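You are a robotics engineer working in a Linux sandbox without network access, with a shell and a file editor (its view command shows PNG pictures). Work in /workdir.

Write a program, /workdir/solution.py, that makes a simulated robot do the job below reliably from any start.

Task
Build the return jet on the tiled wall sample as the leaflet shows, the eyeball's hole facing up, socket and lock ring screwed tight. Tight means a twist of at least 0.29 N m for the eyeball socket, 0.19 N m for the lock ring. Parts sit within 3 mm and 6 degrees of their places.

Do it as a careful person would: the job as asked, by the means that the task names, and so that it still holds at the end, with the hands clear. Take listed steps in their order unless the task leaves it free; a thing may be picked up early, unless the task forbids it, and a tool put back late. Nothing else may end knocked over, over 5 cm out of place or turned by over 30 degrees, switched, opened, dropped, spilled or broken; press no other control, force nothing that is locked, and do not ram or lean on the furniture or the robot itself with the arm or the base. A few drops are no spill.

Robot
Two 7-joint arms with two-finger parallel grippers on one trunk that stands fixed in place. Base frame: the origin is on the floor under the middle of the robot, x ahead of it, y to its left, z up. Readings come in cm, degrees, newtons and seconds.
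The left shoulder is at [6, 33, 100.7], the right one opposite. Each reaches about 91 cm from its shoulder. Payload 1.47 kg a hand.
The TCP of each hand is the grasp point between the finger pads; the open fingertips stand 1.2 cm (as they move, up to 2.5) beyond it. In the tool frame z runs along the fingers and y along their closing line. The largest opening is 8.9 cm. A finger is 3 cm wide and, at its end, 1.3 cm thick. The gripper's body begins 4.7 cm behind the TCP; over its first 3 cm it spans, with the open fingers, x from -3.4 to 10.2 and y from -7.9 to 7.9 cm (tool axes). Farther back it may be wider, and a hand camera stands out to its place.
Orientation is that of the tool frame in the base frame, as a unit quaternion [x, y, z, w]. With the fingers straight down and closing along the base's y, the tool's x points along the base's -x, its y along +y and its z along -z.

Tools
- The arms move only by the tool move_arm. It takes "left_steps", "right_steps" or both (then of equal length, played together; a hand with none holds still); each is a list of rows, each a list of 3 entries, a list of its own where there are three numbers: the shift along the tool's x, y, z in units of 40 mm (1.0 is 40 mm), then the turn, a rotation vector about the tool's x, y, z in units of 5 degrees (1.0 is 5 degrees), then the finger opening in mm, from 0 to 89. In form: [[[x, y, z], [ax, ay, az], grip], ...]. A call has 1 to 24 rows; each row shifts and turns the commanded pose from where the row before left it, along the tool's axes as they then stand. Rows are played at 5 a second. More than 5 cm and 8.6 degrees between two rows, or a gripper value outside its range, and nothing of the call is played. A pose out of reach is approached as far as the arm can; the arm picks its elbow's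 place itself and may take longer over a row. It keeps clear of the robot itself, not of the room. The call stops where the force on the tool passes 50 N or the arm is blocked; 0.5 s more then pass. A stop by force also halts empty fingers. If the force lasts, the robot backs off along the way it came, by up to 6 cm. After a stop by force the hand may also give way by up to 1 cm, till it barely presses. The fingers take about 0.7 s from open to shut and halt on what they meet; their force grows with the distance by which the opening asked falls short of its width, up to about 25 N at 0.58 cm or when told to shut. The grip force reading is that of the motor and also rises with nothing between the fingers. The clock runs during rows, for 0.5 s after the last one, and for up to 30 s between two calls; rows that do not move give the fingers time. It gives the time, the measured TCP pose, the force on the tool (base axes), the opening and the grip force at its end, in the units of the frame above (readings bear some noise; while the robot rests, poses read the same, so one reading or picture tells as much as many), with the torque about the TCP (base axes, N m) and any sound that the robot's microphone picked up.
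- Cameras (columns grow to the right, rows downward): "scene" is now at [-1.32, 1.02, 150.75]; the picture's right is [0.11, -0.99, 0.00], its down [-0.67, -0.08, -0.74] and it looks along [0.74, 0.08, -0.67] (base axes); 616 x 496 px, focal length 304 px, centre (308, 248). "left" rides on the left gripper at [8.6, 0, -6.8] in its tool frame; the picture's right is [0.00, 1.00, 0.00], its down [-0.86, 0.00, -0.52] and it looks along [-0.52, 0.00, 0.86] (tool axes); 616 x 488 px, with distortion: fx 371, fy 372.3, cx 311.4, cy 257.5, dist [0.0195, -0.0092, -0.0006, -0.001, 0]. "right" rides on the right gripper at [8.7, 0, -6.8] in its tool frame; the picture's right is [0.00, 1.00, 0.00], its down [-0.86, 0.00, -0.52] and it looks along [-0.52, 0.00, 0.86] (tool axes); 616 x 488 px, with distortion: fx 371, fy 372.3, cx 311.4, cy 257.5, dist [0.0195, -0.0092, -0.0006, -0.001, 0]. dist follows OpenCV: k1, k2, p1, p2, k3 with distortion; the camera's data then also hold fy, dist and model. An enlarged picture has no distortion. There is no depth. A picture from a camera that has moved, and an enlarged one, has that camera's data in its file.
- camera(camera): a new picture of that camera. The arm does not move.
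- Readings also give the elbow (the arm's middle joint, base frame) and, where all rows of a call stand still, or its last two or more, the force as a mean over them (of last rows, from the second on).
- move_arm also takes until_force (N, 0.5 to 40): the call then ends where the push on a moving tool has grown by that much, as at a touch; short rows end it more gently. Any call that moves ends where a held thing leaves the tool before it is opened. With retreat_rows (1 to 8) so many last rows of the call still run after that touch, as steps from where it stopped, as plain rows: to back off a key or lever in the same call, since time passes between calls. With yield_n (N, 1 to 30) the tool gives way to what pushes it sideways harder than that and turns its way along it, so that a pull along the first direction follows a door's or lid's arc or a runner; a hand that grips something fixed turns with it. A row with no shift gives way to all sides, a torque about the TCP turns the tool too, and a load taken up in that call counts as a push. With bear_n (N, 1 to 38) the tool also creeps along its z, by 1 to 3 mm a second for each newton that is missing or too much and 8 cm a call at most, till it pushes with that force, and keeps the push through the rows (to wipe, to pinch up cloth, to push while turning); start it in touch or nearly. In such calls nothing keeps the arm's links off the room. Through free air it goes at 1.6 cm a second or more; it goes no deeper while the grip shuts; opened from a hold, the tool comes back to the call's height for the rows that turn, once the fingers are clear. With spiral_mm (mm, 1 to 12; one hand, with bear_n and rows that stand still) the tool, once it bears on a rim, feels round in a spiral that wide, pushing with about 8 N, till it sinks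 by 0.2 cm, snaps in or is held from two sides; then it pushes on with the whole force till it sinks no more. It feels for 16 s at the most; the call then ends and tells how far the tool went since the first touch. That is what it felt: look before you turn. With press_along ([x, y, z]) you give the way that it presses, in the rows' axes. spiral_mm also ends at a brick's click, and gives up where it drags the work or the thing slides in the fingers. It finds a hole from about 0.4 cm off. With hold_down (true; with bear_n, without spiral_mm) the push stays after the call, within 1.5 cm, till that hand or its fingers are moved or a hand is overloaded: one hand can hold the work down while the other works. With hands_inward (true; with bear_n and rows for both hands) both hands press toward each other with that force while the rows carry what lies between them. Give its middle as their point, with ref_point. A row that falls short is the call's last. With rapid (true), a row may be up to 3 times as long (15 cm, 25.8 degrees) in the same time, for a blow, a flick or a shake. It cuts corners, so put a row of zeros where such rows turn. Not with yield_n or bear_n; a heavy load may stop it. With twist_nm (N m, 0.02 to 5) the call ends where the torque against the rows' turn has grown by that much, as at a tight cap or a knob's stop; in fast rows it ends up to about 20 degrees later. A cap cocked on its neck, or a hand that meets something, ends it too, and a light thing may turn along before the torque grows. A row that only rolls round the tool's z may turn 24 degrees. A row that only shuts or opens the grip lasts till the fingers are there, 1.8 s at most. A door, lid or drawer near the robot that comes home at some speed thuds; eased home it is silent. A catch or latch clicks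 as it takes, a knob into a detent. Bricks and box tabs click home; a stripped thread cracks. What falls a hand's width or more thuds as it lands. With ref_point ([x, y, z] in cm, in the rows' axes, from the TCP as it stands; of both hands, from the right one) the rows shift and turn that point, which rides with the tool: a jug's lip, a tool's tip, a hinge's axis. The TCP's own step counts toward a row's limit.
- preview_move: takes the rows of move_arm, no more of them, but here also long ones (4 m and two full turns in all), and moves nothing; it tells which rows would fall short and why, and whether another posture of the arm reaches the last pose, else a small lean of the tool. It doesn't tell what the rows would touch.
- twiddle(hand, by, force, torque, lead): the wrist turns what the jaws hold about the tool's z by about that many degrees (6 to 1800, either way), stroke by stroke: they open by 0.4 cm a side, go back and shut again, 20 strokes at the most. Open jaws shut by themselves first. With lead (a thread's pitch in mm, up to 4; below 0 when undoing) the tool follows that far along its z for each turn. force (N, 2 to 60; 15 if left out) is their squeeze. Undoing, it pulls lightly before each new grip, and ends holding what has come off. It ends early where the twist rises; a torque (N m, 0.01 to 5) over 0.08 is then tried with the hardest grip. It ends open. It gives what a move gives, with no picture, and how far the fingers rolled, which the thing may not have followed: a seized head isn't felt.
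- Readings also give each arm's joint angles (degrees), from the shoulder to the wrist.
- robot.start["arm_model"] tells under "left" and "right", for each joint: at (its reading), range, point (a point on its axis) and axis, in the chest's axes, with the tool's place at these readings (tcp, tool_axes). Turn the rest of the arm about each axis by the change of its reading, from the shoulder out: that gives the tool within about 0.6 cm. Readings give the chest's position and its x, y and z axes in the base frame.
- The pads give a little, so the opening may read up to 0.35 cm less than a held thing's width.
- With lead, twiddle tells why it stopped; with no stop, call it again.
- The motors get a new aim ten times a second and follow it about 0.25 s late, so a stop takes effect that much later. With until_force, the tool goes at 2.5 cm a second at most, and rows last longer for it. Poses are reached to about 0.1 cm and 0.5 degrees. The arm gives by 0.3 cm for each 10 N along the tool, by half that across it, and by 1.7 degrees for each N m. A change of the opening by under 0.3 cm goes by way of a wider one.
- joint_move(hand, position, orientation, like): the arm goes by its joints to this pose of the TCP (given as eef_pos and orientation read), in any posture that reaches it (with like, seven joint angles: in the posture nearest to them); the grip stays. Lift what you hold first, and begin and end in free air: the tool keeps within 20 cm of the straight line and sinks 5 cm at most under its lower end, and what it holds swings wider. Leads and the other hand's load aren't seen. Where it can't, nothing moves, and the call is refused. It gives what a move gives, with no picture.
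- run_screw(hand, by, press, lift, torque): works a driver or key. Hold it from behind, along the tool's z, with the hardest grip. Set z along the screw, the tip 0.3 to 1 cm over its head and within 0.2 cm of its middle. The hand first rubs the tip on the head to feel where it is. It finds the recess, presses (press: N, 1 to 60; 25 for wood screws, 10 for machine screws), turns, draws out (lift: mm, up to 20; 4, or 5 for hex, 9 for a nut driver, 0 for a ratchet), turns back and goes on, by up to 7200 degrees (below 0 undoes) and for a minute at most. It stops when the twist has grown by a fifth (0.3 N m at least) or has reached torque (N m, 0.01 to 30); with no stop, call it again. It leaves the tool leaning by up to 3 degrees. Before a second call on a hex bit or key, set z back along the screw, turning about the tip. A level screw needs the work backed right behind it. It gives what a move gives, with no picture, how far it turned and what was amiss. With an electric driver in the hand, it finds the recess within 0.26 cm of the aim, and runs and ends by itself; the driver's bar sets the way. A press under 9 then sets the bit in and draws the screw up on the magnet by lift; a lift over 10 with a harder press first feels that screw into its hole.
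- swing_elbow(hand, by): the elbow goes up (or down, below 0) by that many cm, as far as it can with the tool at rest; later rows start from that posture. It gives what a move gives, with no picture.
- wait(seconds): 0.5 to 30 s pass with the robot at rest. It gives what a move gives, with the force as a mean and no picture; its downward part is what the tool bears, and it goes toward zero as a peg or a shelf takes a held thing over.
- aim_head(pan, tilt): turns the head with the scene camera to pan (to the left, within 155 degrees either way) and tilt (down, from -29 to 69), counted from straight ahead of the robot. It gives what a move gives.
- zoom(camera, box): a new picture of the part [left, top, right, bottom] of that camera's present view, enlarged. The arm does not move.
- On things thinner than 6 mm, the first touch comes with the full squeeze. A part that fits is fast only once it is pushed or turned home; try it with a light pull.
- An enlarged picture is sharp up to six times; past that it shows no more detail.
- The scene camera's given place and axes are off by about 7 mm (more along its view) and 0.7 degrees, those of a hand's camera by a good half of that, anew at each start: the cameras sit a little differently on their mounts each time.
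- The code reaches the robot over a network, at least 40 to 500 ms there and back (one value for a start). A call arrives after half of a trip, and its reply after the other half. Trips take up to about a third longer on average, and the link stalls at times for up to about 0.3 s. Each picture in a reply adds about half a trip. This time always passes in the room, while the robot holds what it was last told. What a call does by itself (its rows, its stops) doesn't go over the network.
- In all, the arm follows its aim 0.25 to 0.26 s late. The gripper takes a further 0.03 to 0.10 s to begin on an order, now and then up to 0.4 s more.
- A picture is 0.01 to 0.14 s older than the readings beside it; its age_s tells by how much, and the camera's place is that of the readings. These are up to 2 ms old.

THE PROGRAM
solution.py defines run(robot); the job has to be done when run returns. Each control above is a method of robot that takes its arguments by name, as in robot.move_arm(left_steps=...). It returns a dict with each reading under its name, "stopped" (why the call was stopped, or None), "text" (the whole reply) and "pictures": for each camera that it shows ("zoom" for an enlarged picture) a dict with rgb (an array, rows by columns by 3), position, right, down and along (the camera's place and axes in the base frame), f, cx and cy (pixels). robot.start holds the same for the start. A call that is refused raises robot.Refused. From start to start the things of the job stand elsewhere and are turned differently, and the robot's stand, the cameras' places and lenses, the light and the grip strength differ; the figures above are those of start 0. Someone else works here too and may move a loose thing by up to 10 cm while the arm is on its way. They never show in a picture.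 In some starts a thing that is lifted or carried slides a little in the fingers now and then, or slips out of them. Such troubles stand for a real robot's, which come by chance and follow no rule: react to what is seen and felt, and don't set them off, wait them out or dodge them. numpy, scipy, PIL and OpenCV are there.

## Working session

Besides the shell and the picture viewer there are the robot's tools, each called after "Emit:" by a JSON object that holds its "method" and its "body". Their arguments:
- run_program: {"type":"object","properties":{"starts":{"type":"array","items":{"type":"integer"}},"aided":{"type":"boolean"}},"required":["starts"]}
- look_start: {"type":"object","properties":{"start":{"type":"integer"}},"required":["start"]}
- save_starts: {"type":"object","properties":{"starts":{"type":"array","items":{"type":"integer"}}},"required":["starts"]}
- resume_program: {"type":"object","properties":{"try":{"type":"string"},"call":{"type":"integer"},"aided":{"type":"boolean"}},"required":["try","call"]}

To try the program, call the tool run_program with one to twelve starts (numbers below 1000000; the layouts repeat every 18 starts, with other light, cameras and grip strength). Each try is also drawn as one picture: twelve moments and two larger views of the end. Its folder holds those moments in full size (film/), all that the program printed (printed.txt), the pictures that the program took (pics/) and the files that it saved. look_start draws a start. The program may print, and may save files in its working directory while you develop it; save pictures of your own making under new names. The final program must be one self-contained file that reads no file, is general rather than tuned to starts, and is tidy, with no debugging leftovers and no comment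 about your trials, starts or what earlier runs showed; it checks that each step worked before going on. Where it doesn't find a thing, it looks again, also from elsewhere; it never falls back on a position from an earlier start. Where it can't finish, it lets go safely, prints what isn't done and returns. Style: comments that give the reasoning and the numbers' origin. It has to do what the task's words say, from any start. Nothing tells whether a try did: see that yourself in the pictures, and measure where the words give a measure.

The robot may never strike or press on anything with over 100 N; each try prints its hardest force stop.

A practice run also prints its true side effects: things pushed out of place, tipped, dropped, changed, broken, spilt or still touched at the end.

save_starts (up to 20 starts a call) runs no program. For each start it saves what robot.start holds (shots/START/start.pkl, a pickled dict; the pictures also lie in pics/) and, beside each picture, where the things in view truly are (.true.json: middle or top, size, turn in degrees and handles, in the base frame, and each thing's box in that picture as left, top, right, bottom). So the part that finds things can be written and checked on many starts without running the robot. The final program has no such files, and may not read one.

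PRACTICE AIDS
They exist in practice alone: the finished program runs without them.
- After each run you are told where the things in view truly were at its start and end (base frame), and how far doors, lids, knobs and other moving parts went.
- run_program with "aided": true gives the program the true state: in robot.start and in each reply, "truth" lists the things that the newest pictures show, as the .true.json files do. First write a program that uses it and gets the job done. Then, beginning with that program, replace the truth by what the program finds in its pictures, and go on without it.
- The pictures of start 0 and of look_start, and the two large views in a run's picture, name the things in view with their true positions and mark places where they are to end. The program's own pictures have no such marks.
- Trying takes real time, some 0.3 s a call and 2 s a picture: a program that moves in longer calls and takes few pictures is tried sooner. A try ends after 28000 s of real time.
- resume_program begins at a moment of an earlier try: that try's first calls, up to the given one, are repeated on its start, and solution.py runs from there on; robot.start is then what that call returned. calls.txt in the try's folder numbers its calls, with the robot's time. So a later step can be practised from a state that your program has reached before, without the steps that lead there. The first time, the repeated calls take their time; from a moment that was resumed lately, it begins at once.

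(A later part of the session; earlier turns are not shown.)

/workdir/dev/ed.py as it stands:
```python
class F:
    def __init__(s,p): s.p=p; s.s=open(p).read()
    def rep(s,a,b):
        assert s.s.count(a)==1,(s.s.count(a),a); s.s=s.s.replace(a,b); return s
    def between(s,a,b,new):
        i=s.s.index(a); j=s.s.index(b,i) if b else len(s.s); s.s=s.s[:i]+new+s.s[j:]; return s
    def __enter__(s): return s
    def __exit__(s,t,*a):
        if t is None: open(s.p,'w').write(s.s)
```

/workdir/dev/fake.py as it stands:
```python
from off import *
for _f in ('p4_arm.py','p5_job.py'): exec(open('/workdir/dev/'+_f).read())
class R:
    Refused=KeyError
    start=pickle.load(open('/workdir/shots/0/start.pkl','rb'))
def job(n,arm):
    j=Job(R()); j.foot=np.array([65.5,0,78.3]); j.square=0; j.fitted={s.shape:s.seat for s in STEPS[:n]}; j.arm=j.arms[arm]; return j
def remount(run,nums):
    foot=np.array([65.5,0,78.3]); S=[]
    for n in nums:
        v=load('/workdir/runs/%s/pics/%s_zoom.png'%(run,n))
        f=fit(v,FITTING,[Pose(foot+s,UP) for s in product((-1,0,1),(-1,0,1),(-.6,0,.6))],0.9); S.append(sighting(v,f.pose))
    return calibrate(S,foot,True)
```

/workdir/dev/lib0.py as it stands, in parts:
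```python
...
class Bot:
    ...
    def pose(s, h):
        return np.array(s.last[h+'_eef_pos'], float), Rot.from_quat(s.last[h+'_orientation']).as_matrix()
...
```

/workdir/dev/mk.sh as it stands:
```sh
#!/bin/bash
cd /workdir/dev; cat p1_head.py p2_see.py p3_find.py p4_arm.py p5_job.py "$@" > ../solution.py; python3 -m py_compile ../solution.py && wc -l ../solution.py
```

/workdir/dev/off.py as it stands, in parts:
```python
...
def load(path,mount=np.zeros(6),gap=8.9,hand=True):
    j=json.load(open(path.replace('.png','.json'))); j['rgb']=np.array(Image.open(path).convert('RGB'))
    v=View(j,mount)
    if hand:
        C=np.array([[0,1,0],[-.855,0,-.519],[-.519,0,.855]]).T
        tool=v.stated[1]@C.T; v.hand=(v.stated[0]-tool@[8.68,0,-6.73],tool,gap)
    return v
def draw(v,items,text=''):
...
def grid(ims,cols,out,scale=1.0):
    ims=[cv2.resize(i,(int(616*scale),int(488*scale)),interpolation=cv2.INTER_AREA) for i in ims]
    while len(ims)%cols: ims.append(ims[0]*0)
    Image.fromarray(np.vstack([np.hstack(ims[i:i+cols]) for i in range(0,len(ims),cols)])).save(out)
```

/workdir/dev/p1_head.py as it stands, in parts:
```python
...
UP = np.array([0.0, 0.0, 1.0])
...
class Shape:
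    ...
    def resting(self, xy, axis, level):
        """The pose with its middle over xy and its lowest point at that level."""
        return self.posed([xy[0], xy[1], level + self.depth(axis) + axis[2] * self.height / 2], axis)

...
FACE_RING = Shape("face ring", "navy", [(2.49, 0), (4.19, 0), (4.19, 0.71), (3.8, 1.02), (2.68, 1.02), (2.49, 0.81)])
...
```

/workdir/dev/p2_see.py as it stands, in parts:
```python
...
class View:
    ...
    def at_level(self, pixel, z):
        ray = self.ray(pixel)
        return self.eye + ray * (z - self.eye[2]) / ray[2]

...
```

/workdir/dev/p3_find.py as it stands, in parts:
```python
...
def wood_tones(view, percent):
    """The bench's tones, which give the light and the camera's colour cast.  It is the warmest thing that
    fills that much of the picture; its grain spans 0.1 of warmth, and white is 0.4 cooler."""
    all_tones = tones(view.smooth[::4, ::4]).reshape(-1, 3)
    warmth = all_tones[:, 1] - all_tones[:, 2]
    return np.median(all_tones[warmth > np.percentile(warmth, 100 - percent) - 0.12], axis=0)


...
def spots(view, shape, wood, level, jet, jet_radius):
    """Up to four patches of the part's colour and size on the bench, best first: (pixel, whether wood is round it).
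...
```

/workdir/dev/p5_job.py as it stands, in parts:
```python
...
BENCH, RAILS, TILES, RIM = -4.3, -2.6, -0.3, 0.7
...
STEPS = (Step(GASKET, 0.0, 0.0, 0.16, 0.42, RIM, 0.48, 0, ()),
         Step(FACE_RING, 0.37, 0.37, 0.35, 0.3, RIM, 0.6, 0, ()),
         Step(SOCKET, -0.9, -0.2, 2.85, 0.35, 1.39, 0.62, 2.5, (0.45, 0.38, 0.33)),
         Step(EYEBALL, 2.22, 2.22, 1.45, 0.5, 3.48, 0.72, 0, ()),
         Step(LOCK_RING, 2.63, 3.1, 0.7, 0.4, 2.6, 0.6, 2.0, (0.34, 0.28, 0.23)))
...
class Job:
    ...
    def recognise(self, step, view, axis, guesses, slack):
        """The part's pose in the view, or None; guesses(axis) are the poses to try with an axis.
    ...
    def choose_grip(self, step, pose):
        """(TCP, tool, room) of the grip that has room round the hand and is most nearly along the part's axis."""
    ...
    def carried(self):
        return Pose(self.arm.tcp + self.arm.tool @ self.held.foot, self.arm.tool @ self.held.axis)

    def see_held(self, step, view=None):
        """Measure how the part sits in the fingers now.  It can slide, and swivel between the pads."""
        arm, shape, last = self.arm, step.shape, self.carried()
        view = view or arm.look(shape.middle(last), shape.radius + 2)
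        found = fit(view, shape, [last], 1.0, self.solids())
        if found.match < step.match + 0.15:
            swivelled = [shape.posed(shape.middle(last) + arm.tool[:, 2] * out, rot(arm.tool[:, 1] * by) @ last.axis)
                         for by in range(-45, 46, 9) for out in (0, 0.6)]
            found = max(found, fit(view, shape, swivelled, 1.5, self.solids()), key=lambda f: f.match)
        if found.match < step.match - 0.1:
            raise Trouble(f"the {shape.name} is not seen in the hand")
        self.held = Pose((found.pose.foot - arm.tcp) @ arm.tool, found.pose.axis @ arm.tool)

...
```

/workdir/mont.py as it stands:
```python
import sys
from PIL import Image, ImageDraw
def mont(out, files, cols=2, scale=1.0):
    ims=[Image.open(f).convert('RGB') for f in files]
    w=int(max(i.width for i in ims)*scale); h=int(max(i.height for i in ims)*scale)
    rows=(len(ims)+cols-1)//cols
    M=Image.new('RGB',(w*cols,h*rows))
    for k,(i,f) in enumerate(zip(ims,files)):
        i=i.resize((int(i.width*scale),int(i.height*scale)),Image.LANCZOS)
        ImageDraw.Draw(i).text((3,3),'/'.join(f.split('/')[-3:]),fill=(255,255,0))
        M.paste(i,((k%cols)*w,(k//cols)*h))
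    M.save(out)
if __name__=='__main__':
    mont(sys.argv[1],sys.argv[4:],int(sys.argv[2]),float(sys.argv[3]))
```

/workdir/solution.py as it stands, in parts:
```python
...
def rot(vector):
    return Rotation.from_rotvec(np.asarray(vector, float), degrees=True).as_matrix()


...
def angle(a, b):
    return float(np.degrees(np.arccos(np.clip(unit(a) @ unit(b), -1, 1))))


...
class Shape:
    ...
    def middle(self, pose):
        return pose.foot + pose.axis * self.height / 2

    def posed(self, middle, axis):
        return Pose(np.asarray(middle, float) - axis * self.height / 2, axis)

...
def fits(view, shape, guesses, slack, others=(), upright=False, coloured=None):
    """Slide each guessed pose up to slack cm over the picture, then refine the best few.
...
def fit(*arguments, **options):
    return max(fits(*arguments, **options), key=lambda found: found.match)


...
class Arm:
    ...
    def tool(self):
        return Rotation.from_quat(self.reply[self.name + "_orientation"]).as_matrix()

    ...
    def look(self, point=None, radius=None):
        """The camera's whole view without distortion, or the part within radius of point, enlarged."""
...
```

```bash
cd /workdir/dev; python3 -c "
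import pickle
R=pickle.load(open('/tmp/R0.pkl','rb'))+pickle.load(open('/tmp/R1.pkl','rb')); print(sum(r[3]=='ok' for r in R),len(R))"; python3 - <<'E'
from ed import F
with F('p5_job.py') as f:
    f.rep('''        """Measure how the part sits in the fingers now.  It can slide, and swivel between the pads."""
        arm, shape, last = self.arm, step.shape, self.carried()
        view = view or arm.look(shape.middle(last), shape.radius + 2)
        found = fit(view, shape, [last], 1.0, self.solids())
        if found.match < step.match + 0.15:
            swivelled = [shape.posed(shape.middle(last) + arm.tool[:, 2] * out, rot(arm.tool[:, 1] * by) @ last.axis)
                         for by in range(-45, 46, 9) for out in (0, 0.6)]
            found = max(found, fit(view, shape, swivelled, 1.5, self.solids()), key=lambda f: f.match)
''','''        """Measure how the part sits in the fingers now.  It can slide either way, and swivel between the pads.
        Swivelled by 30 degrees the lock ring looks much the same, so that has to match better by 0.1."""
        arm, shape, last, solids = self.arm, step.shape, self.carried(), self.solids()
        view = view or arm.look(shape.middle(last), shape.radius + 2)
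        found = fit(view, shape, [last], 1.0, solids)
        for swivels in ([0], [-14, -7, 7, 14], [-40, -30, -21, 21, 30, 40]):
            if found.match < step.match + 0.15:
                guesses = [shape.posed(shape.middle(last) + arm.tool[:, 2] * out, rot(arm.tool[:, 1] * by) @ last.axis)
                           for out in (-0.6, 0, 0.6, 1.2) for by in swivels]
                found = max(found, *fits(view, shape, guesses, 1.0, solids),
                            key=lambda f: f.match - angle(f.pose.axis, last.axis) / 300)
''')
E
./mk.sh; cd ..; awk 'length>120' solution.py; md5sum solution.py; cp solution.py dev/bak/solution_final_d.py
```

```text
778 798
1495 ../solution.py
02304884df32da228ad52d22ad096d1a  solution.py
```

Emit:
{"method": "run_program", "body": {"starts": [131,132,133,134,135,136,137,138,139,140,141,142]}}

```text
start 131: the program ran to its end; ended at 591 s after 247 calls; force stops 0; side effects: none; picture: runs/066_start131/film.png
truly, at the start (base frame, cm): rubber gasket middle [59.5, 25.6, 75.9], turned -87.0 degrees; face ring middle [77.1, 24.9, 74.5], turned -67.0 degrees; jet eyeball middle [67.1, -20.2, 75.4], turned -124.0 degrees; eyeball socket middle [57.8, -18.0, 76.2], turned -120.0 degrees; lock ring middle [79.0, -25.3, 75.1], turned -100.0 degrees; tiled wall sample middle [65.5, 0.0, 76.5], turned -90.0 degrees; gasket rest middle [59.5, 25.6, 74.8], turned -87.0 degrees
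truly, at the end (base frame, cm): rubber gasket middle [65.4, 0.0, 78.5], turned -108.0 degrees; face ring middle [65.5, -0.1, 79.2], turned -90.0 degrees; jet eyeball middle [65.4, 0.0, 81.9], turned -105.0 degrees; eyeball socket middle [65.4, 0.0, 79.6], turned 25.0 degrees; lock ring middle [65.4, 0.0, 82.0], turned -105.0 degrees; gasket rest middle [59.5, 25.6, 74.8], turned -87.0 degrees
The rubber gasket is in place.
The face ring is in place.
The eyeball socket is in place and holds 0.45 N m.
Looking again: the jet eyeball is not where it was.
The jet eyeball is in place.
The lock ring is in place and holds 0.34 N m.
The eyeball's hole faces up, 1.1 degrees off.

start 132: the program ran to its end; ended at 523 s after 243 calls; force stops 0; side effects: none; picture: runs/066_start132/film.png
truly, at the start (base frame, cm): rubber gasket middle [58.1, 18.7, 75.9], turned -88.0 degrees; face ring middle [81.9, 19.8, 74.5], turned -106.0 degrees; jet eyeball middle [69.7, -15.0, 75.4], turned -103.0 degrees; eyeball socket middle [59.8, -18.7, 76.2], turned -81.0 degrees; lock ring middle [69.8, -28.0, 75.1], turned -56.0 degrees; gasket rest middle [58.1, 18.7, 74.8], turned -88.0 degrees; tiled wall sample middle [65.5, 0.0, 76.5], turned -90.0 degrees
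truly, at the end (base frame, cm): rubber gasket middle [65.5, 0.0, 78.5], turned -100.0 degrees; face ring middle [65.5, 0.0, 79.2], turned -125.0 degrees; jet eyeball middle [65.5, 0.0, 81.9], turned -92.0 degrees; eyeball socket middle [65.5, -0.1, 79.6], turned 71.0 degrees; lock ring middle [65.5, -0.1, 82.0], turned 26.0 degrees; gasket rest middle [58.1, 18.7, 74.8], turned -88.0 degrees
The rubber gasket is in place.
The face ring is in place.
The eyeball socket is in place and holds 0.45 N m.
The jet eyeball is in place.
Looking again: the lock ring is not where it was.
The lock ring is in place and holds 0.34 N m.
The eyeball's hole faces up, 1.4 degrees off.

start 133: the program ran to its end; ended at 502 s after 226 calls; force stops 0; side effects: none; picture: runs/066_start133/film.png
truly, at the start (base frame, cm): rubber gasket middle [58.6, 20.0, 75.9], turned -114.0 degrees; face ring middle [71.1, 24.8, 74.5], turned -86.0 degrees; jet eyeball middle [73.0, -15.7, 75.4], turned -84.0 degrees; eyeball socket middle [57.8, -22.1, 76.2], turned -103.0 degrees; lock ring middle [74.2, -24.5, 75.1], turned -125.0 degrees; gasket rest middle [58.6, 20.0, 74.8], turned -114.0 degrees; tiled wall sample middle [65.5, 0.0, 76.5], turned -90.0 degrees
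truly, at the end (base frame, cm): rubber gasket middle [65.5, -0.1, 78.5], turned -128.0 degrees; face ring middle [65.5, -0.1, 79.2], turned -108.0 degrees; jet eyeball middle [65.4, 0.0, 81.9], turned -72.0 degrees; eyeball socket middle [65.4, 0.0, 79.6], turned 40.0 degrees; lock ring middle [65.4, 0.0, 82.0], turned 94.0 degrees; gasket rest middle [58.6, 20.0, 74.8], turned -114.0 degrees
The rubber gasket is in place.
The face ring is in place.
The eyeball socket is in place and holds 0.45 N m.
The jet eyeball is in place.
The lock ring is in place and holds 0.34 N m.
The eyeball's hole faces up, 1.6 degrees off.

start 134: the program ran to its end; ended at 518 s after 233 calls; force stops 0; side effects: none; picture: runs/066_start134/film.png
truly, at the start (base frame, cm): rubber gasket middle [56.4, 22.3, 75.9], turned -87.0 degrees; face ring middle [74.6, 25.2, 74.5], turned -96.0 degrees; jet eyeball middle [65.8, -17.7, 75.4], turned -109.0 degrees; eyeball socket middle [56.7, -17.8, 76.2], turned -90.0 degrees; lock ring middle [69.9, -28.2, 75.1], turned -114.0 degrees; tiled wall sample middle [65.5, 0.0, 76.5], turned -90.0 degrees; gasket rest middle [56.4, 22.3, 74.8], turned -87.0 degrees
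truly, at the end (base frame, cm): rubber gasket middle [65.5, 0.0, 78.5], turned -103.0 degrees; face ring middle [65.5, 0.0, 79.2], turned -116.0 degrees; jet eyeball middle [65.5, 0.0, 81.9], turned -99.0 degrees; eyeball socket middle [65.5, 0.0, 79.6], turned 58.0 degrees; lock ring middle [65.5, 0.0, 82.0], turned -110.0 degrees; gasket rest middle [56.4, 22.3, 74.8], turned -87.0 degrees
The rubber gasket is in place.
Looking again: the face ring is not where it was.
The face ring is in place.
The eyeball socket is in place and holds 0.45 N m.
The jet eyeball is in place.
The lock ring is in place and holds 0.34 N m.
The eyeball's hole faces up, 0.8 degrees off.

start 135: the program ran to its end; ended at 557 s after 248 calls; force stops 0; side effects: none; picture: runs/066_start135/film.png
truly, at the start (base frame, cm): rubber gasket middle [57.0, 19.3, 75.9], turned -102.0 degrees; face ring middle [73.6, 23.8, 74.5], turned -128.0 degrees; jet eyeball middle [70.9, -23.5, 75.4], turned -63.0 degrees; eyeball socket middle [62.0, -21.5, 76.2], turned -117.0 degrees; lock ring middle [80.5, -17.1, 75.1], turned -78.0 degrees; tiled wall sample middle [65.5, 0.0, 76.5], turned -90.0 degrees; gasket rest middle [57.0, 19.3, 74.8], turned -102.0 degrees
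truly, at the end (base frame, cm): rubber gasket middle [65.5, 0.0, 78.5], turned -116.0 degrees; face ring middle [65.5, 0.0, 79.2], turned -149.0 degrees; jet eyeball middle [65.5, 0.0, 81.9], turned -49.0 degrees; eyeball socket middle [65.5, 0.0, 79.6], turned 36.0 degrees; lock ring middle [65.5, 0.0, 82.0], turned -85.0 degrees; gasket rest middle [57.0, 19.3, 74.8], turned -102.0 degrees
The rubber gasket is in place.
The face ring is in place.
The eyeball socket is in place and holds 0.45 N m.
The jet eyeball is in place.
The lock ring is in place and holds 0.34 N m.
The eyeball's hole faces up, 1.7 degrees off.

start 136: the program ran to its end; ended at 523 s after 232 calls; force stops 0; side effects: none; picture: runs/066_start136/film.png
truly, at the start (base frame, cm): rubber gasket middle [63.6, 21.1, 75.9], turned -53.0 degrees; face ring middle [76.9, 20.2, 74.5], turned -95.0 degrees; jet eyeball middle [69.4, -24.2, 75.4], turned -102.0 degrees; eyeball socket middle [57.2, -20.9, 76.2], turned -122.0 degrees; lock ring middle [77.4, -22.7, 75.1], turned -76.0 degrees; scaled impeller middle [57.0, 82.0, 77.5], turned -90.0 degrees; scrap tray middle [70.5, 78.0, 75.7], turned -90.0 degrees
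truly, at the end (base frame, cm): rubber gasket middle [65.6, 0.0, 78.5], turned -70.0 degrees; face ring middle [65.4, -0.1, 79.2], turned -114.0 degrees; jet eyeball middle [65.5, -0.1, 81.9], turned -84.0 degrees; eyeball socket middle [65.5, -0.1, 79.6], turned 28.0 degrees; lock ring middle [65.5, -0.1, 82.0], turned -77.0 degrees; gasket rest middle [63.6, 21.0, 74.8], turned -53.0 degrees
The rubber gasket is in place.
The face ring is in place.
The eyeball socket is in place and holds 0.45 N m.
The jet eyeball is in place.
The lock ring is in place and holds 0.34 N m.
The eyeball's hole faces up, 0.5 degrees off.

start 137: the program ran to its end; ended at 582 s after 245 calls; force stops 0; side effects: none; picture: runs/066_start137/film.png
truly, at the start (base frame, cm): rubber gasket middle [58.1, 23.8, 75.9], turned -61.0 degrees; face ring middle [81.8, 20.2, 74.5], turned -78.0 degrees; jet eyeball middle [69.9, -19.7, 75.4], turned -87.0 degrees; eyeball socket middle [57.7, -23.5, 76.2], turned -63.0 degrees; lock ring middle [76.9, -23.1, 75.1], turned -94.0 degrees; scaled impeller middle [57.0, 82.0, 77.5], turned -90.0 degrees; tiled wall sample middle [65.5, 0.0, 76.5], turned -90.0 degrees; scrap tray middle [70.5, 78.0, 75.7], turned -90.0 degrees
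truly, at the end (base frame, cm): rubber gasket middle [65.5, 0.0, 78.5], turned -80.0 degrees; face ring middle [65.4, -0.1, 79.2], turned -93.0 degrees; jet eyeball middle [65.4, -0.1, 81.9], turned -70.0 degrees; eyeball socket middle [65.4, -0.1, 79.6], turned 88.0 degrees; lock ring middle [65.4, -0.1, 82.0], turned -104.0 degrees; gasket rest middle [58.1, 23.8, 74.8], turned -61.0 degrees
The rubber gasket is in place.
The face ring is in place.
The eyeball socket is in place and holds 0.45 N m.
The jet eyeball is in place.
The lock ring is in place and holds 0.34 N m.
The eyeball's hole faces up, 0.3 degrees off.

start 138: the program ran to its end; ended at 545 s after 238 calls; force stops 0; side effects: none; picture: runs/066_start138/film.png
truly, at the start (base frame, cm): rubber gasket middle [60.3, 21.0, 75.9], turned -84.0 degrees; face ring middle [83.9, 23.1, 74.5], turned -100.0 degrees; jet eyeball middle [67.9, -17.3, 75.4], turned -56.0 degrees; eyeball socket middle [59.9, -21.2, 76.2], turned -78.0 degrees; lock ring middle [75.4, -23.6, 75.1], turned -80.0 degrees; gasket rest middle [60.3, 21.0, 74.8], turned -84.0 degrees; tiled wall sample middle [65.5, 0.0, 76.5], turned -90.0 degrees
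truly, at the end (base frame, cm): rubber gasket middle [65.5, -0.1, 78.5], turned -100.0 degrees; face ring middle [65.5, -0.1, 79.2], turned -121.0 degrees; jet eyeball middle [65.4, -0.1, 82.0], turned -46.0 degrees; eyeball socket middle [65.4, -0.1, 79.6], turned 78.0 degrees; lock ring middle [65.4, -0.1, 82.0], turned 121.0 degrees; gasket rest middle [60.3, 21.0, 74.8], turned -84.0 degrees
The rubber gasket is in place.
The face ring is in place.
The eyeball socket is in place and holds 0.45 N m.
The jet eyeball is in place.
The lock ring is in place and holds 0.34 N m.
The eyeball's hole faces up, 0.4 degrees off.

start 139: the program ran to its end; ended at 555 s after 253 calls; force stops 0; side effects: none; picture: runs/066_start139/film.png
truly, at the start (base frame, cm): rubber gasket middle [63.4, 20.0, 75.9], turned -94.0 degrees; face ring middle [75.8, 26.5, 74.5], turned -102.0 degrees; jet eyeball middle [70.1, -25.7, 75.4], turned -100.0 degrees; eyeball socket middle [54.0, -18.4, 76.2], turned -108.0 degrees; lock ring middle [80.2, -20.6, 75.1], turned -88.0 degrees; gasket rest middle [63.4, 20.0, 74.8], turned -94.0 degrees; tiled wall sample middle [65.5, 0.0, 76.5], turned -90.0 degrees
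truly, at the end (base frame, cm): rubber gasket middle [65.4, 0.1, 78.5], turned -110.0 degrees; face ring middle [65.3, 0.0, 79.2], turned -126.0 degrees; jet eyeball middle [65.5, 0.0, 81.9], turned -77.0 degrees; eyeball socket middle [65.5, 0.0, 79.6], turned 43.0 degrees; lock ring middle [65.5, 0.0, 82.0], turned -86.0 degrees; gasket rest middle [63.4, 19.9, 74.8], turned -94.0 degrees
The rubber gasket is in place.
The face ring is in place.
The eyeball socket is in place and holds 0.45 N m.
The jet eyeball is in place.
The lock ring is in place and holds 0.34 N m.
The eyeball's hole faces up, 2.6 degrees off.

start 140: the program ran to its end; ended at 597 s after 239 calls; force stops 0; side effects: none; picture: runs/066_start140/film.png
truly, at the start (base frame, cm): rubber gasket middle [59.5, 19.7, 75.9], turned -118.0 degrees; face ring middle [77.9, 17.3, 74.5], turned -99.0 degrees; jet eyeball middle [63.5, -17.4, 75.4], turned -72.0 degrees; eyeball socket middle [54.1, -17.5, 76.2], turned -87.0 degrees; lock ring middle [71.2, -27.4, 75.1], turned -100.0 degrees; tiled wall sample middle [65.5, 0.0, 76.5], turned -90.0 degrees; gasket rest middle [59.5, 19.7, 74.8], turned -118.0 degrees
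truly, at the end (base frame, cm): rubber gasket middle [65.5, -0.1, 78.5], turned -137.0 degrees; face ring middle [65.5, 0.0, 79.2], turned -114.0 degrees; jet eyeball middle [65.5, 0.0, 81.9], turned -62.0 degrees; eyeball socket middle [65.5, 0.0, 79.6], turned -46.0 degrees; lock ring middle [65.5, 0.0, 82.0], turned -108.0 degrees; gasket rest middle [59.5, 19.7, 74.8], turned -118.0 degrees
The rubber gasket is in place.
The face ring is in place.
Looking again: the eyeball socket is not where it was.
Looking again: a move stopped in row 8 (right hand): the held thing left the tool.
The eyeball socket is in place and holds 0.45 N m.
The jet eyeball is in place.
The lock ring is in place and holds 0.34 N m.
The eyeball's hole faces up, 2.5 degrees off.

start 141: the program ran to its end; ended at 518 s after 255 calls; force stops 0; side effects: none; picture: runs/066_start141/film.png
truly, at the start (base frame, cm): rubber gasket middle [57.5, 19.3, 75.9], turned -92.0 degrees; face ring middle [76.8, 20.8, 74.5], turned -84.0 degrees; jet eyeball middle [67.0, -15.5, 75.4], turned -114.0 degrees; eyeball socket middle [56.8, -18.4, 76.2], turned -96.0 degrees; lock ring middle [73.6, -24.2, 75.1], turned -97.0 degrees; tiled wall sample middle [65.5, 0.0, 76.5], turned -90.0 degrees; gasket rest middle [57.5, 19.3, 74.8], turned -92.0 degrees
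truly, at the end (base frame, cm): rubber gasket middle [65.6, 0.0, 78.5], turned -106.0 degrees; face ring middle [65.6, 0.0, 79.2], turned -103.0 degrees; jet eyeball middle [65.5, 0.0, 81.9], turned -103.0 degrees; eyeball socket middle [65.5, 0.0, 79.6], turned 53.0 degrees; lock ring middle [65.5, 0.0, 82.0], turned 167.0 degrees; gasket rest middle [57.5, 19.3, 74.8], turned -92.0 degrees
The rubber gasket is in place.
The face ring is in place.
The eyeball socket is in place and holds 0.45 N m.
The jet eyeball is in place.
The lock ring is in place and holds 0.34 N m.
The eyeball's hole faces up, 1.5 degrees off.

start 142: the program ran to its end; ended at 513 s after 245 calls; force stops 0; side effects: none; picture: runs/066_start142/film.png
truly, at the start (base frame, cm): rubber gasket middle [60.6, 21.2, 75.9], turned -100.0 degrees; face ring middle [75.6, 27.7, 74.5], turned -85.0 degrees; jet eyeball middle [68.6, -17.7, 75.4], turned -114.0 degrees; eyeball socket middle [57.9, -17.6, 76.2], turned -100.0 degrees; lock ring middle [73.6, -25.8, 75.1], turned -83.0 degrees; gasket rest middle [60.6, 21.2, 74.8], turned -100.0 degrees; tiled wall sample middle [65.5, 0.0, 76.5], turned -90.0 degrees
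truly, at the end (base frame, cm): rubber gasket middle [65.5, 0.0, 78.5], turned -116.0 degrees; face ring middle [65.5, 0.1, 79.2], turned -109.0 degrees; jet eyeball middle [65.5, 0.0, 81.9], turned -92.0 degrees; eyeball socket middle [65.5, 0.0, 79.6], turned 44.0 degrees; lock ring middle [65.5, 0.0, 82.0], turned -174.0 degrees; gasket rest middle [60.6, 21.2, 74.8], turned -100.0 degrees
The rubber gasket is in place.
The face ring is in place.
The eyeball socket is in place and holds 0.45 N m.
The jet eyeball is in place.
The lock ring is in place and holds 0.34 N m.
The eyeball's hole faces up, 0.6 degrees off.
```

Emit:
{"method": "run_program", "body": {"starts": [143,144,145,146,147,148,149,150,151,152,153,154]}}

```text
start 143: the program ran to its end; ended at 516 s after 238 calls; force stops 0; side effects: none; picture: runs/067_start143/film.png
truly, at the start (base frame, cm): rubber gasket middle [61.4, 23.4, 75.9], turned -95.0 degrees; face ring middle [74.7, 21.4, 74.5], turned -110.0 degrees; jet eyeball middle [67.3, -17.4, 75.4], turned -107.0 degrees; eyeball socket middle [53.7, -21.9, 76.2], turned -96.0 degrees; lock ring middle [71.4, -28.2, 75.1], turned -106.0 degrees; scaled impeller middle [57.0, 82.0, 77.5], turned -90.0 degrees; scrap tray middle [70.5, 78.0, 75.7], turned -90.0 degrees
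truly, at the end (base frame, cm): rubber gasket middle [65.6, 0.0, 78.5], turned -114.0 degrees; face ring middle [65.4, 0.0, 79.2], turned -126.0 degrees; jet eyeball middle [65.5, 0.0, 81.9], turned -98.0 degrees; eyeball socket middle [65.5, 0.0, 79.6], turned 60.0 degrees; lock ring middle [65.5, 0.0, 82.0], turned 172.0 degrees; gasket rest middle [61.4, 23.4, 74.8], turned -95.0 degrees
The rubber gasket is in place.
The face ring is in place.
The eyeball socket is in place and holds 0.45 N m.
The jet eyeball is in place.
The lock ring is in place and holds 0.34 N m.
The eyeball's hole faces up, 0.2 degrees off.

start 144: the program ran to its end; ended at 554 s after 244 calls; force stops 0; side effects: none; picture: runs/067_start144/film.png
truly, at the start (base frame, cm): rubber gasket middle [61.4, 23.7, 75.9], turned -72.0 degrees; face ring middle [82.7, 23.5, 74.5], turned -96.0 degrees; jet eyeball middle [66.1, -15.9, 75.4], turned -114.0 degrees; eyeball socket middle [62.7, -24.5, 76.2], turned -103.0 degrees; lock ring middle [74.3, -15.3, 75.1], turned -94.0 degrees; gasket rest middle [61.4, 23.7, 74.8], turned -72.0 degrees; tiled wall sample middle [65.5, 0.0, 76.5], turned -90.0 degrees
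truly, at the end (base frame, cm): rubber gasket middle [65.5, -0.1, 78.5], turned -91.0 degrees; face ring middle [65.4, -0.1, 79.2], turned -117.0 degrees; jet eyeball middle [65.5, 0.0, 82.0], turned -94.0 degrees; eyeball socket middle [65.5, 0.0, 79.6], turned 52.0 degrees; lock ring middle [65.5, 0.0, 82.0], turned 1.0 degrees; gasket rest middle [61.4, 23.7, 74.8], turned -72.0 degrees
The rubber gasket is in place.
The face ring is in place.
The eyeball socket is in place and holds 0.45 N m.
Looking again: the jet eyeball is not where it was.
The jet eyeball is in place.
The lock ring is in place and holds 0.34 N m.
The eyeball's hole faces up, 0.5 degrees off.

start 145: the program ran to its end; ended at 544 s after 247 calls; force stops 0; side effects: none; picture: runs/067_start145/film.png
truly, at the start (base frame, cm): rubber gasket middle [62.1, 22.7, 75.9], turned -83.0 degrees; face ring middle [81.8, 17.8, 74.5], turned -95.0 degrees; jet eyeball middle [66.4, -16.9, 75.4], turned -62.0 degrees; eyeball socket middle [58.3, -20.9, 76.2], turned -89.0 degrees; lock ring middle [77.2, -24.7, 75.1], turned -90.0 degrees; gasket rest middle [62.1, 22.7, 74.8], turned -83.0 degrees; tiled wall sample middle [65.5, 0.0, 76.5], turned -90.0 degrees
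truly, at the end (base frame, cm): rubber gasket middle [65.4, -0.1, 78.5], turned -101.0 degrees; face ring middle [65.5, -0.1, 79.2], turned -109.0 degrees; jet eyeball middle [65.5, 0.0, 81.9], turned -46.0 degrees; eyeball socket middle [65.5, 0.0, 79.6], turned 66.0 degrees; lock ring middle [65.5, 0.0, 82.0], turned -85.0 degrees; gasket rest middle [62.1, 22.7, 74.8], turned -83.0 degrees
The rubber gasket is in place.
Looking again: the face ring is out of reach.
The face ring is in place.
The eyeball socket is in place and holds 0.45 N m.
The jet eyeball is in place.
The lock ring is in place and holds 0.34 N m.
The eyeball's hole faces up, 1.3 degrees off.

start 146: the program ran to its end; ended at 552 s after 249 calls; force stops 0; side effects: none; picture: runs/067_start146/film.png
truly, at the start (base frame, cm): rubber gasket middle [58.7, 25.7, 75.9], turned -96.0 degrees; face ring middle [73.8, 25.9, 74.5], turned -121.0 degrees; jet eyeball middle [70.1, -22.0, 75.4], turned -99.0 degrees; eyeball socket middle [61.9, -23.1, 76.2], turned -113.0 degrees; lock ring middle [81.6, -22.0, 75.1], turned -84.0 degrees; gasket rest middle [58.7, 25.7, 74.8], turned -96.0 degrees; tiled wall sample middle [65.5, 0.0, 76.5], turned -90.0 degrees
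truly, at the end (base frame, cm): rubber gasket middle [65.4, -0.1, 78.5], turned -116.0 degrees; face ring middle [65.4, 0.0, 79.2], turned -144.0 degrees; jet eyeball middle [65.4, 0.0, 81.9], turned -82.0 degrees; eyeball socket middle [65.4, 0.0, 79.6], turned 39.0 degrees; lock ring middle [65.4, 0.0, 82.0], turned -83.0 degrees; gasket rest middle [58.7, 25.7, 74.8], turned -96.0 degrees
The rubber gasket is in place.
The face ring is in place.
The eyeball socket is in place and holds 0.45 N m.
The jet eyeball is in place.
The lock ring is in place and holds 0.34 N m.
The eyeball's hole faces up, 2.7 degrees off.

start 147: the program ran to its end; ended at 549 s after 231 calls; force stops 0; side effects: none; picture: runs/067_start147/film.png
truly, at the start (base frame, cm): rubber gasket middle [63.0, 27.0, 75.9], turned -94.0 degrees; face ring middle [80.1, 22.4, 74.5], turned -71.0 degrees; jet eyeball middle [69.1, -16.7, 75.4], turned -60.0 degrees; eyeball socket middle [56.5, -20.4, 76.2], turned -113.0 degrees; lock ring middle [68.4, -27.9, 75.1], turned -69.0 degrees; scaled impeller middle [57.0, 82.0, 77.5], turned -90.0 degrees; scrap tray middle [70.5, 78.0, 75.7], turned -90.0 degrees
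truly, at the end (base frame, cm): rubber gasket middle [65.5, -0.1, 78.5], turned -117.0 degrees; face ring middle [65.5, -0.1, 79.2], turned -92.0 degrees; jet eyeball middle [65.5, -0.1, 81.9], turned -50.0 degrees; eyeball socket middle [65.5, -0.1, 79.6], turned 40.0 degrees; lock ring middle [65.5, -0.1, 82.0], turned -149.0 degrees; gasket rest middle [63.1, 27.0, 74.8], turned -94.0 degrees
The rubber gasket is in place.
The face ring is in place.
The eyeball socket is in place and holds 0.45 N m.
The jet eyeball is in place.
The lock ring is in place and holds 0.34 N m.
The eyeball's hole faces up, 1.5 degrees off.

start 148: the program ran to its end; ended at 583 s after 277 calls; force stops 0; side effects: none; picture: runs/067_start148/film.png
truly, at the start (base frame, cm): rubber gasket middle [62.6, 25.8, 75.9], turned -92.0 degrees; face ring middle [75.6, 23.6, 74.5], turned -96.0 degrees; jet eyeball middle [72.7, -18.3, 75.4], turned -77.0 degrees; eyeball socket middle [60.4, -18.3, 76.2], turned -127.0 degrees; lock ring middle [89.8, -14.6, 75.1], turned -92.0 degrees; gasket rest middle [62.6, 25.8, 74.8], turned -92.0 degrees; tiled wall sample middle [65.5, 0.0, 76.5], turned -90.0 degrees
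truly, at the end (base frame, cm): rubber gasket middle [65.5, -0.1, 78.5], turned -114.0 degrees; face ring middle [65.5, 0.0, 79.2], turned -122.0 degrees; jet eyeball middle [65.5, 0.0, 81.9], turned -67.0 degrees; eyeball socket middle [65.5, 0.0, 79.6], turned 19.0 degrees; lock ring middle [65.5, 0.0, 82.0], turned -104.0 degrees; gasket rest middle [62.7, 25.8, 74.8], turned -92.0 degrees
The rubber gasket is in place.
Looking again: the face ring is not where it was.
The face ring is in place.
The eyeball socket is in place and holds 0.45 N m.
The jet eyeball is in place.
The lock ring is in place and holds 0.34 N m.
The eyeball's hole faces up, 0.7 degrees off.

start 149: the program ran to its end; ended at 666 s after 253 calls; force stops 0; side effects: none; picture: runs/067_start149/film.png
truly, at the start (base frame, cm): rubber gasket middle [59.5, 25.6, 75.9], turned -87.0 degrees; face ring middle [77.1, 24.9, 74.5], turned -67.0 degrees; jet eyeball middle [67.1, -20.2, 75.4], turned -124.0 degrees; eyeball socket middle [57.8, -18.0, 76.2], turned -120.0 degrees; lock ring middle [79.0, -25.3, 75.1], turned -100.0 degrees; scaled impeller middle [57.0, 82.0, 77.5], turned -90.0 degrees; scrap tray middle [70.5, 78.0, 75.7], turned -90.0 degrees; tiled wall sample middle [65.5, 0.0, 76.5], turned -90.0 degrees
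truly, at the end (base frame, cm): rubber gasket middle [65.5, 0.1, 78.5], turned -108.0 degrees; face ring middle [65.4, 0.0, 79.2], turned -90.0 degrees; jet eyeball middle [65.5, 0.0, 81.9], turned -108.0 degrees; eyeball socket middle [65.5, 0.0, 79.6], turned 27.0 degrees; lock ring middle [65.5, 0.0, 82.0], turned -100.0 degrees; gasket rest middle [59.5, 25.6, 74.8], turned -87.0 degrees
The rubber gasket is in place.
The face ring is in place.
The eyeball socket is in place and holds 0.45 N m.
The jet eyeball is in place.
The lock ring is in place and holds 0.34 N m.
The eyeball's hole faces up, 0.1 degrees off.

start 150: the program ran to its end; ended at 523 s after 234 calls; force stops 0; side effects: none; picture: runs/067_start150/film.png
truly, at the start (base frame, cm): rubber gasket middle [58.1, 18.7, 75.9], turned -88.0 degrees; face ring middle [81.9, 19.8, 74.5], turned -106.0 degrees; jet eyeball middle [69.7, -15.0, 75.4], turned -103.0 degrees; eyeball socket middle [59.8, -18.7, 76.2], turned -81.0 degrees; lock ring middle [69.8, -28.0, 75.1], turned -56.0 degrees; gasket rest middle [58.1, 18.7, 74.8], turned -88.0 degrees; tiled wall sample middle [65.5, 0.0, 76.5], turned -90.0 degrees
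truly, at the end (base frame, cm): rubber gasket middle [65.6, 0.0, 78.5], turned -100.0 degrees; face ring middle [65.5, 0.0, 79.2], turned -126.0 degrees; jet eyeball middle [65.5, 0.0, 81.9], turned -94.0 degrees; eyeball socket middle [65.5, 0.0, 79.6], turned 64.0 degrees; lock ring middle [65.5, 0.0, 82.0], turned -126.0 degrees; gasket rest middle [58.1, 18.8, 74.8], turned -88.0 degrees
The rubber gasket is in place.
The face ring is in place.
The eyeball socket is in place and holds 0.45 N m.
The jet eyeball is in place.
The lock ring is in place and holds 0.34 N m.
The eyeball's hole faces up, 0.4 degrees off.

start 151: the program ran to its end; ended at 601 s after 231 calls; force stops 0; side effects: none; picture: runs/067_start151/film.png
truly, at the start (base frame, cm): rubber gasket middle [58.6, 20.0, 75.9], turned -114.0 degrees; face ring middle [71.1, 24.8, 74.5], turned -86.0 degrees; jet eyeball middle [73.0, -15.7, 75.4], turned -84.0 degrees; eyeball socket middle [57.8, -22.1, 76.2], turned -103.0 degrees; lock ring middle [74.2, -24.5, 75.1], turned -125.0 degrees; gasket rest middle [58.6, 20.0, 74.8], turned -114.0 degrees; tiled wall sample middle [65.5, 0.0, 76.5], turned -90.0 degrees
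truly, at the end (base frame, cm): rubber gasket middle [65.4, -0.1, 78.5], turned -129.0 degrees; face ring middle [65.5, -0.1, 79.2], turned -104.0 degrees; jet eyeball middle [65.5, 0.0, 81.9], turned -68.0 degrees; eyeball socket middle [65.5, 0.0, 79.6], turned 45.0 degrees; lock ring middle [65.5, 0.0, 82.0], turned 10.0 degrees; gasket rest middle [58.6, 20.0, 74.8], turned -114.0 degrees
The rubber gasket is in place.
The face ring is in place.
The eyeball socket is in place and holds 0.38 N m.
The jet eyeball is in place.
The lock ring is in place and holds 0.34 N m.
The eyeball's hole faces up, 1.7 degrees off.

start 152: the program ran to its end; ended at 545 s after 245 calls; force stops 0; side effects: none; picture: runs/067_start152/film.png
truly, at the start (base frame, cm): rubber gasket middle [56.4, 22.3, 75.9], turned -87.0 degrees; face ring middle [74.6, 25.2, 74.5], turned -96.0 degrees; jet eyeball middle [65.8, -17.7, 75.4], turned -109.0 degrees; eyeball socket middle [56.7, -17.8, 76.2], turned -90.0 degrees; lock ring middle [69.9, -28.2, 75.1], turned -114.0 degrees; gasket rest middle [56.4, 22.3, 74.8], turned -87.0 degrees; tiled wall sample middle [65.5, 0.0, 76.5], turned -90.0 degrees
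truly, at the end (base frame, cm): rubber gasket middle [65.6, 0.1, 78.5], turned -104.0 degrees; face ring middle [65.5, 0.0, 79.2], turned -120.0 degrees; jet eyeball middle [65.5, 0.0, 81.9], turned -96.0 degrees; eyeball socket middle [65.5, 0.0, 79.6], turned 57.0 degrees; lock ring middle [65.5, 0.0, 82.0], turned -111.0 degrees; gasket rest middle [56.4, 22.3, 74.8], turned -87.0 degrees
The rubber gasket is in place.
The face ring is in place.
The eyeball socket is in place and holds 0.45 N m.
The jet eyeball is in place.
The lock ring is in place and holds 0.34 N m.
The eyeball's hole faces up, 1.0 degrees off.

start 153: the program ran to its end; ended at 541 s after 247 calls; force stops 0; side effects: none; picture: runs/067_start153/film.png
truly, at the start (base frame, cm): rubber gasket middle [57.0, 19.3, 75.9], turned -102.0 degrees; face ring middle [73.6, 23.8, 74.5], turned -128.0 degrees; jet eyeball middle [70.9, -23.5, 75.4], turned -63.0 degrees; eyeball socket middle [62.0, -21.5, 76.2], turned -117.0 degrees; lock ring middle [80.5, -17.1, 75.1], turned -78.0 degrees; gasket rest middle [57.0, 19.3, 74.8], turned -102.0 degrees; tiled wall sample middle [65.5, 0.0, 76.5], turned -90.0 degrees
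truly, at the end (base frame, cm): rubber gasket middle [65.5, 0.0, 78.5], turned -117.0 degrees; face ring middle [65.5, 0.0, 79.2], turned -152.0 degrees; jet eyeball middle [65.5, 0.0, 81.9], turned -52.0 degrees; eyeball socket middle [65.5, 0.0, 79.6], turned 22.0 degrees; lock ring middle [65.5, 0.0, 82.0], turned -82.0 degrees; gasket rest middle [57.0, 19.3, 74.8], turned -102.0 degrees
The rubber gasket is in place.
Looking again: the face ring is not where it was.
The face ring is in place.
The eyeball socket is in place and holds 0.45 N m.
The jet eyeball is in place.
The lock ring is in place and holds 0.34 N m.
The eyeball's hole faces up, 2.6 degrees off.

start 154: the program ran to its end; ended at 642 s after 283 calls; force stops 0; side effects: none; picture: runs/067_start154/film.png
truly, at the start (base frame, cm): rubber gasket middle [63.6, 21.1, 75.9], turned -53.0 degrees; face ring middle [76.9, 20.2, 74.5], turned -95.0 degrees; jet eyeball middle [69.4, -24.2, 75.4], turned -102.0 degrees; eyeball socket middle [57.2, -20.9, 76.2], turned -122.0 degrees; lock ring middle [77.4, -22.7, 75.1], turned -76.0 degrees; gasket rest middle [63.6, 21.1, 74.8], turned -53.0 degrees; tiled wall sample middle [65.5, 0.0, 76.5], turned -90.0 degrees
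truly, at the end (base frame, cm): rubber gasket middle [65.5, -0.2, 78.5], turned -71.0 degrees; face ring middle [65.5, -0.1, 79.2], turned -115.0 degrees; jet eyeball middle [65.5, -0.1, 81.9], turned -86.0 degrees; eyeball socket middle [65.5, -0.1, 79.6], turned 27.0 degrees; lock ring middle [65.5, -0.1, 82.0], turned -81.0 degrees; gasket rest middle [63.6, 21.1, 74.8], turned -53.0 degrees
The rubber gasket is in place.
Looking again: the face ring is not where it was.
Looking again: a move stopped in row 1 (left hand): the force on the tool changed by as much as was asked.
The face ring is in place.
The eyeball socket is in place and holds 0.45 N m.
The jet eyeball is in place.
The lock ring is in place and holds 0.34 N m.
The eyeball's hole faces up, 0.3 degrees off.
```

```bash
cd /workdir; for s in 145 154; do awk '$1>=70 && $1<=150' runs/067_start$s/calls.txt | awk '{printf "%s:%s ", $1,$4} END{print ""}' | sed 's/:move_arm//g'; done; python3 mont.py /tmp/m1.png 5 0.5 $(ls runs/067_start145/pics/*zoom.png | sed -n '19,28p') $(ls runs/067_start154/pics/*zoom.png | sed -n '19,33p')
```

```text
70 71:zoom 72 73 74 75:zoom 76 77 78 79 80 81 82 83 84 85:zoom 86 87 88:zoom 89:zoom 90 91 92 93:zoom 94 95 96 97 98 99:zoom 100 101 102 103 104 105:zoom 106 107 108:zoom 109 110 111 112 113 114:zoom 115 116 117 118 119 120:zoom 121 122 123 124 125 126:zoom 127 128 129 130 131 132:zoom 133 134 135 136 137 138:zoom 139 140 141 142 143 144 145 146:zoom 147 148 149 150 
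70 71:zoom 72 73 74 75 76 77:zoom 78 79 80 81 82 83 84 85 86 87 88:zoom 89 90 91 92 93 94:zoom 95 96 97:zoom 98:zoom 99 100 101 102 103:zoom 104 105 106 107 108 109 110:zoom 111 112 113 114:zoom 115 116 117 118 119 120 121:zoom 122 123 124:zoom 125:zoom 126 127 128:zoom 129 130 131 132 133 134 135:zoom 136 137 138 139 140 141:zoom 142 143 144 145 146 147 148 149 150:zoom 
```

View /tmp/m1.png

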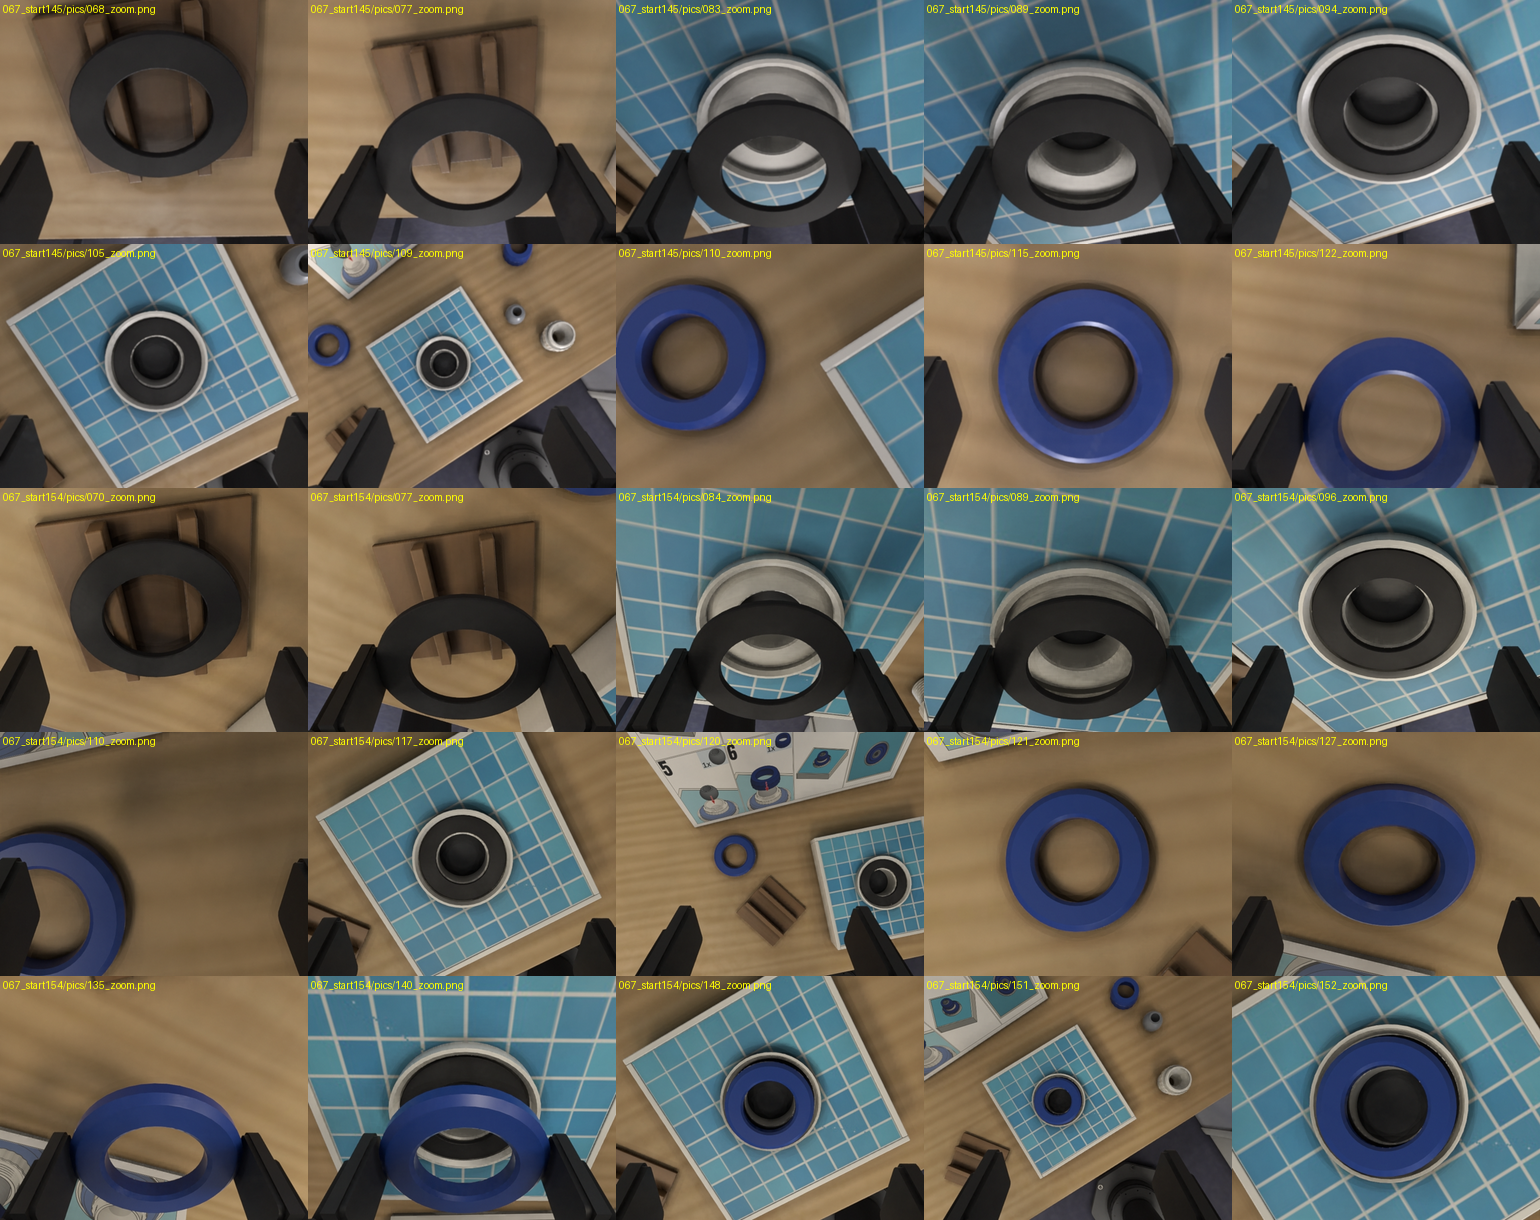

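```bash
cd /workdir/dev; ls ../runs/067_start145/pics/*zoom.png | sed -n '1,19p' | sed 's/.*\///' | tr '\n' ' '; cat > t145.py <<'E'
from fake import *
Z=sorted(glob.glob('/workdir/runs/067_start145/pics/*zoom.png')); nums=[z[-12:-9] for z in Z]
m,foot,e=remount('067_start145',nums[11:15]); print(m,foot,e)
j=job(0,1); j.foot=foot; wide=load(Z[15],m); j.arm.wood=wood_tones(wide,15); ims=[wide.rgb.copy()]
st=STEPS[1]; level=foot[2]+BENCH+FACE_RING.height/2
sp=spots(wide,FACE_RING,j.arm.wood,level,foot,2.6); print(sp,[wide.at_level(p,level) for p,_ in sp])
for p,_ in sp: cv2.circle(ims[0],(int(p[0]),int(p[1])),5,(255,0,0),-1)
v=load(Z[17],m); xy=wide.at_level(sp[0][0],level)
f0=fits
def fits(*a,**k):
    F=f0(*a,**k); print([(round(f.match,2),round(f.merit),FACE_RING.middle(f.pose).round(2),round(angle(f.pose.axis,UP),1)) for f in F]); return F
pose=j.recognise(st,v,UP,lambda ax:[FACE_RING.resting(xy,ax,foot[2]+BENCH)],3.0); print(pose)
ims.append(draw(v,[(FACE_RING,pose)],nums[17])); grid(ims,2,'/tmp/m2.png')
try: print(j.choose_grip(st,pose))
except Trouble as t: print(t)
E
python3 t145.py
```

```text
010_zoom.png 013_zoom.png 017_zoom.png 021_zoom.png 025_zoom.png 031_zoom.png 032_zoom.png 033_zoom.png 034_zoom.png 036_zoom.png 037_zoom.png 043_zoom.png 045_zoom.png 049_zoom.png 053_zoom.png 057_zoom.png 063_zoom.png 064_zoom.png 068_zoom.png [-0.193  0.234  0.508 -0.217 -0.225  0.377] [65.435 -0.025 78.301] 0.008067212727327983
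[] []Traceback (most recent call last):
  File "/workdir/dev/t145.py", line 8, in <module>
    v=load(Z[17],m); xy=wide.at_level(sp[0][0],level)
                                      ~~^^^
IndexError: list index out of range
```

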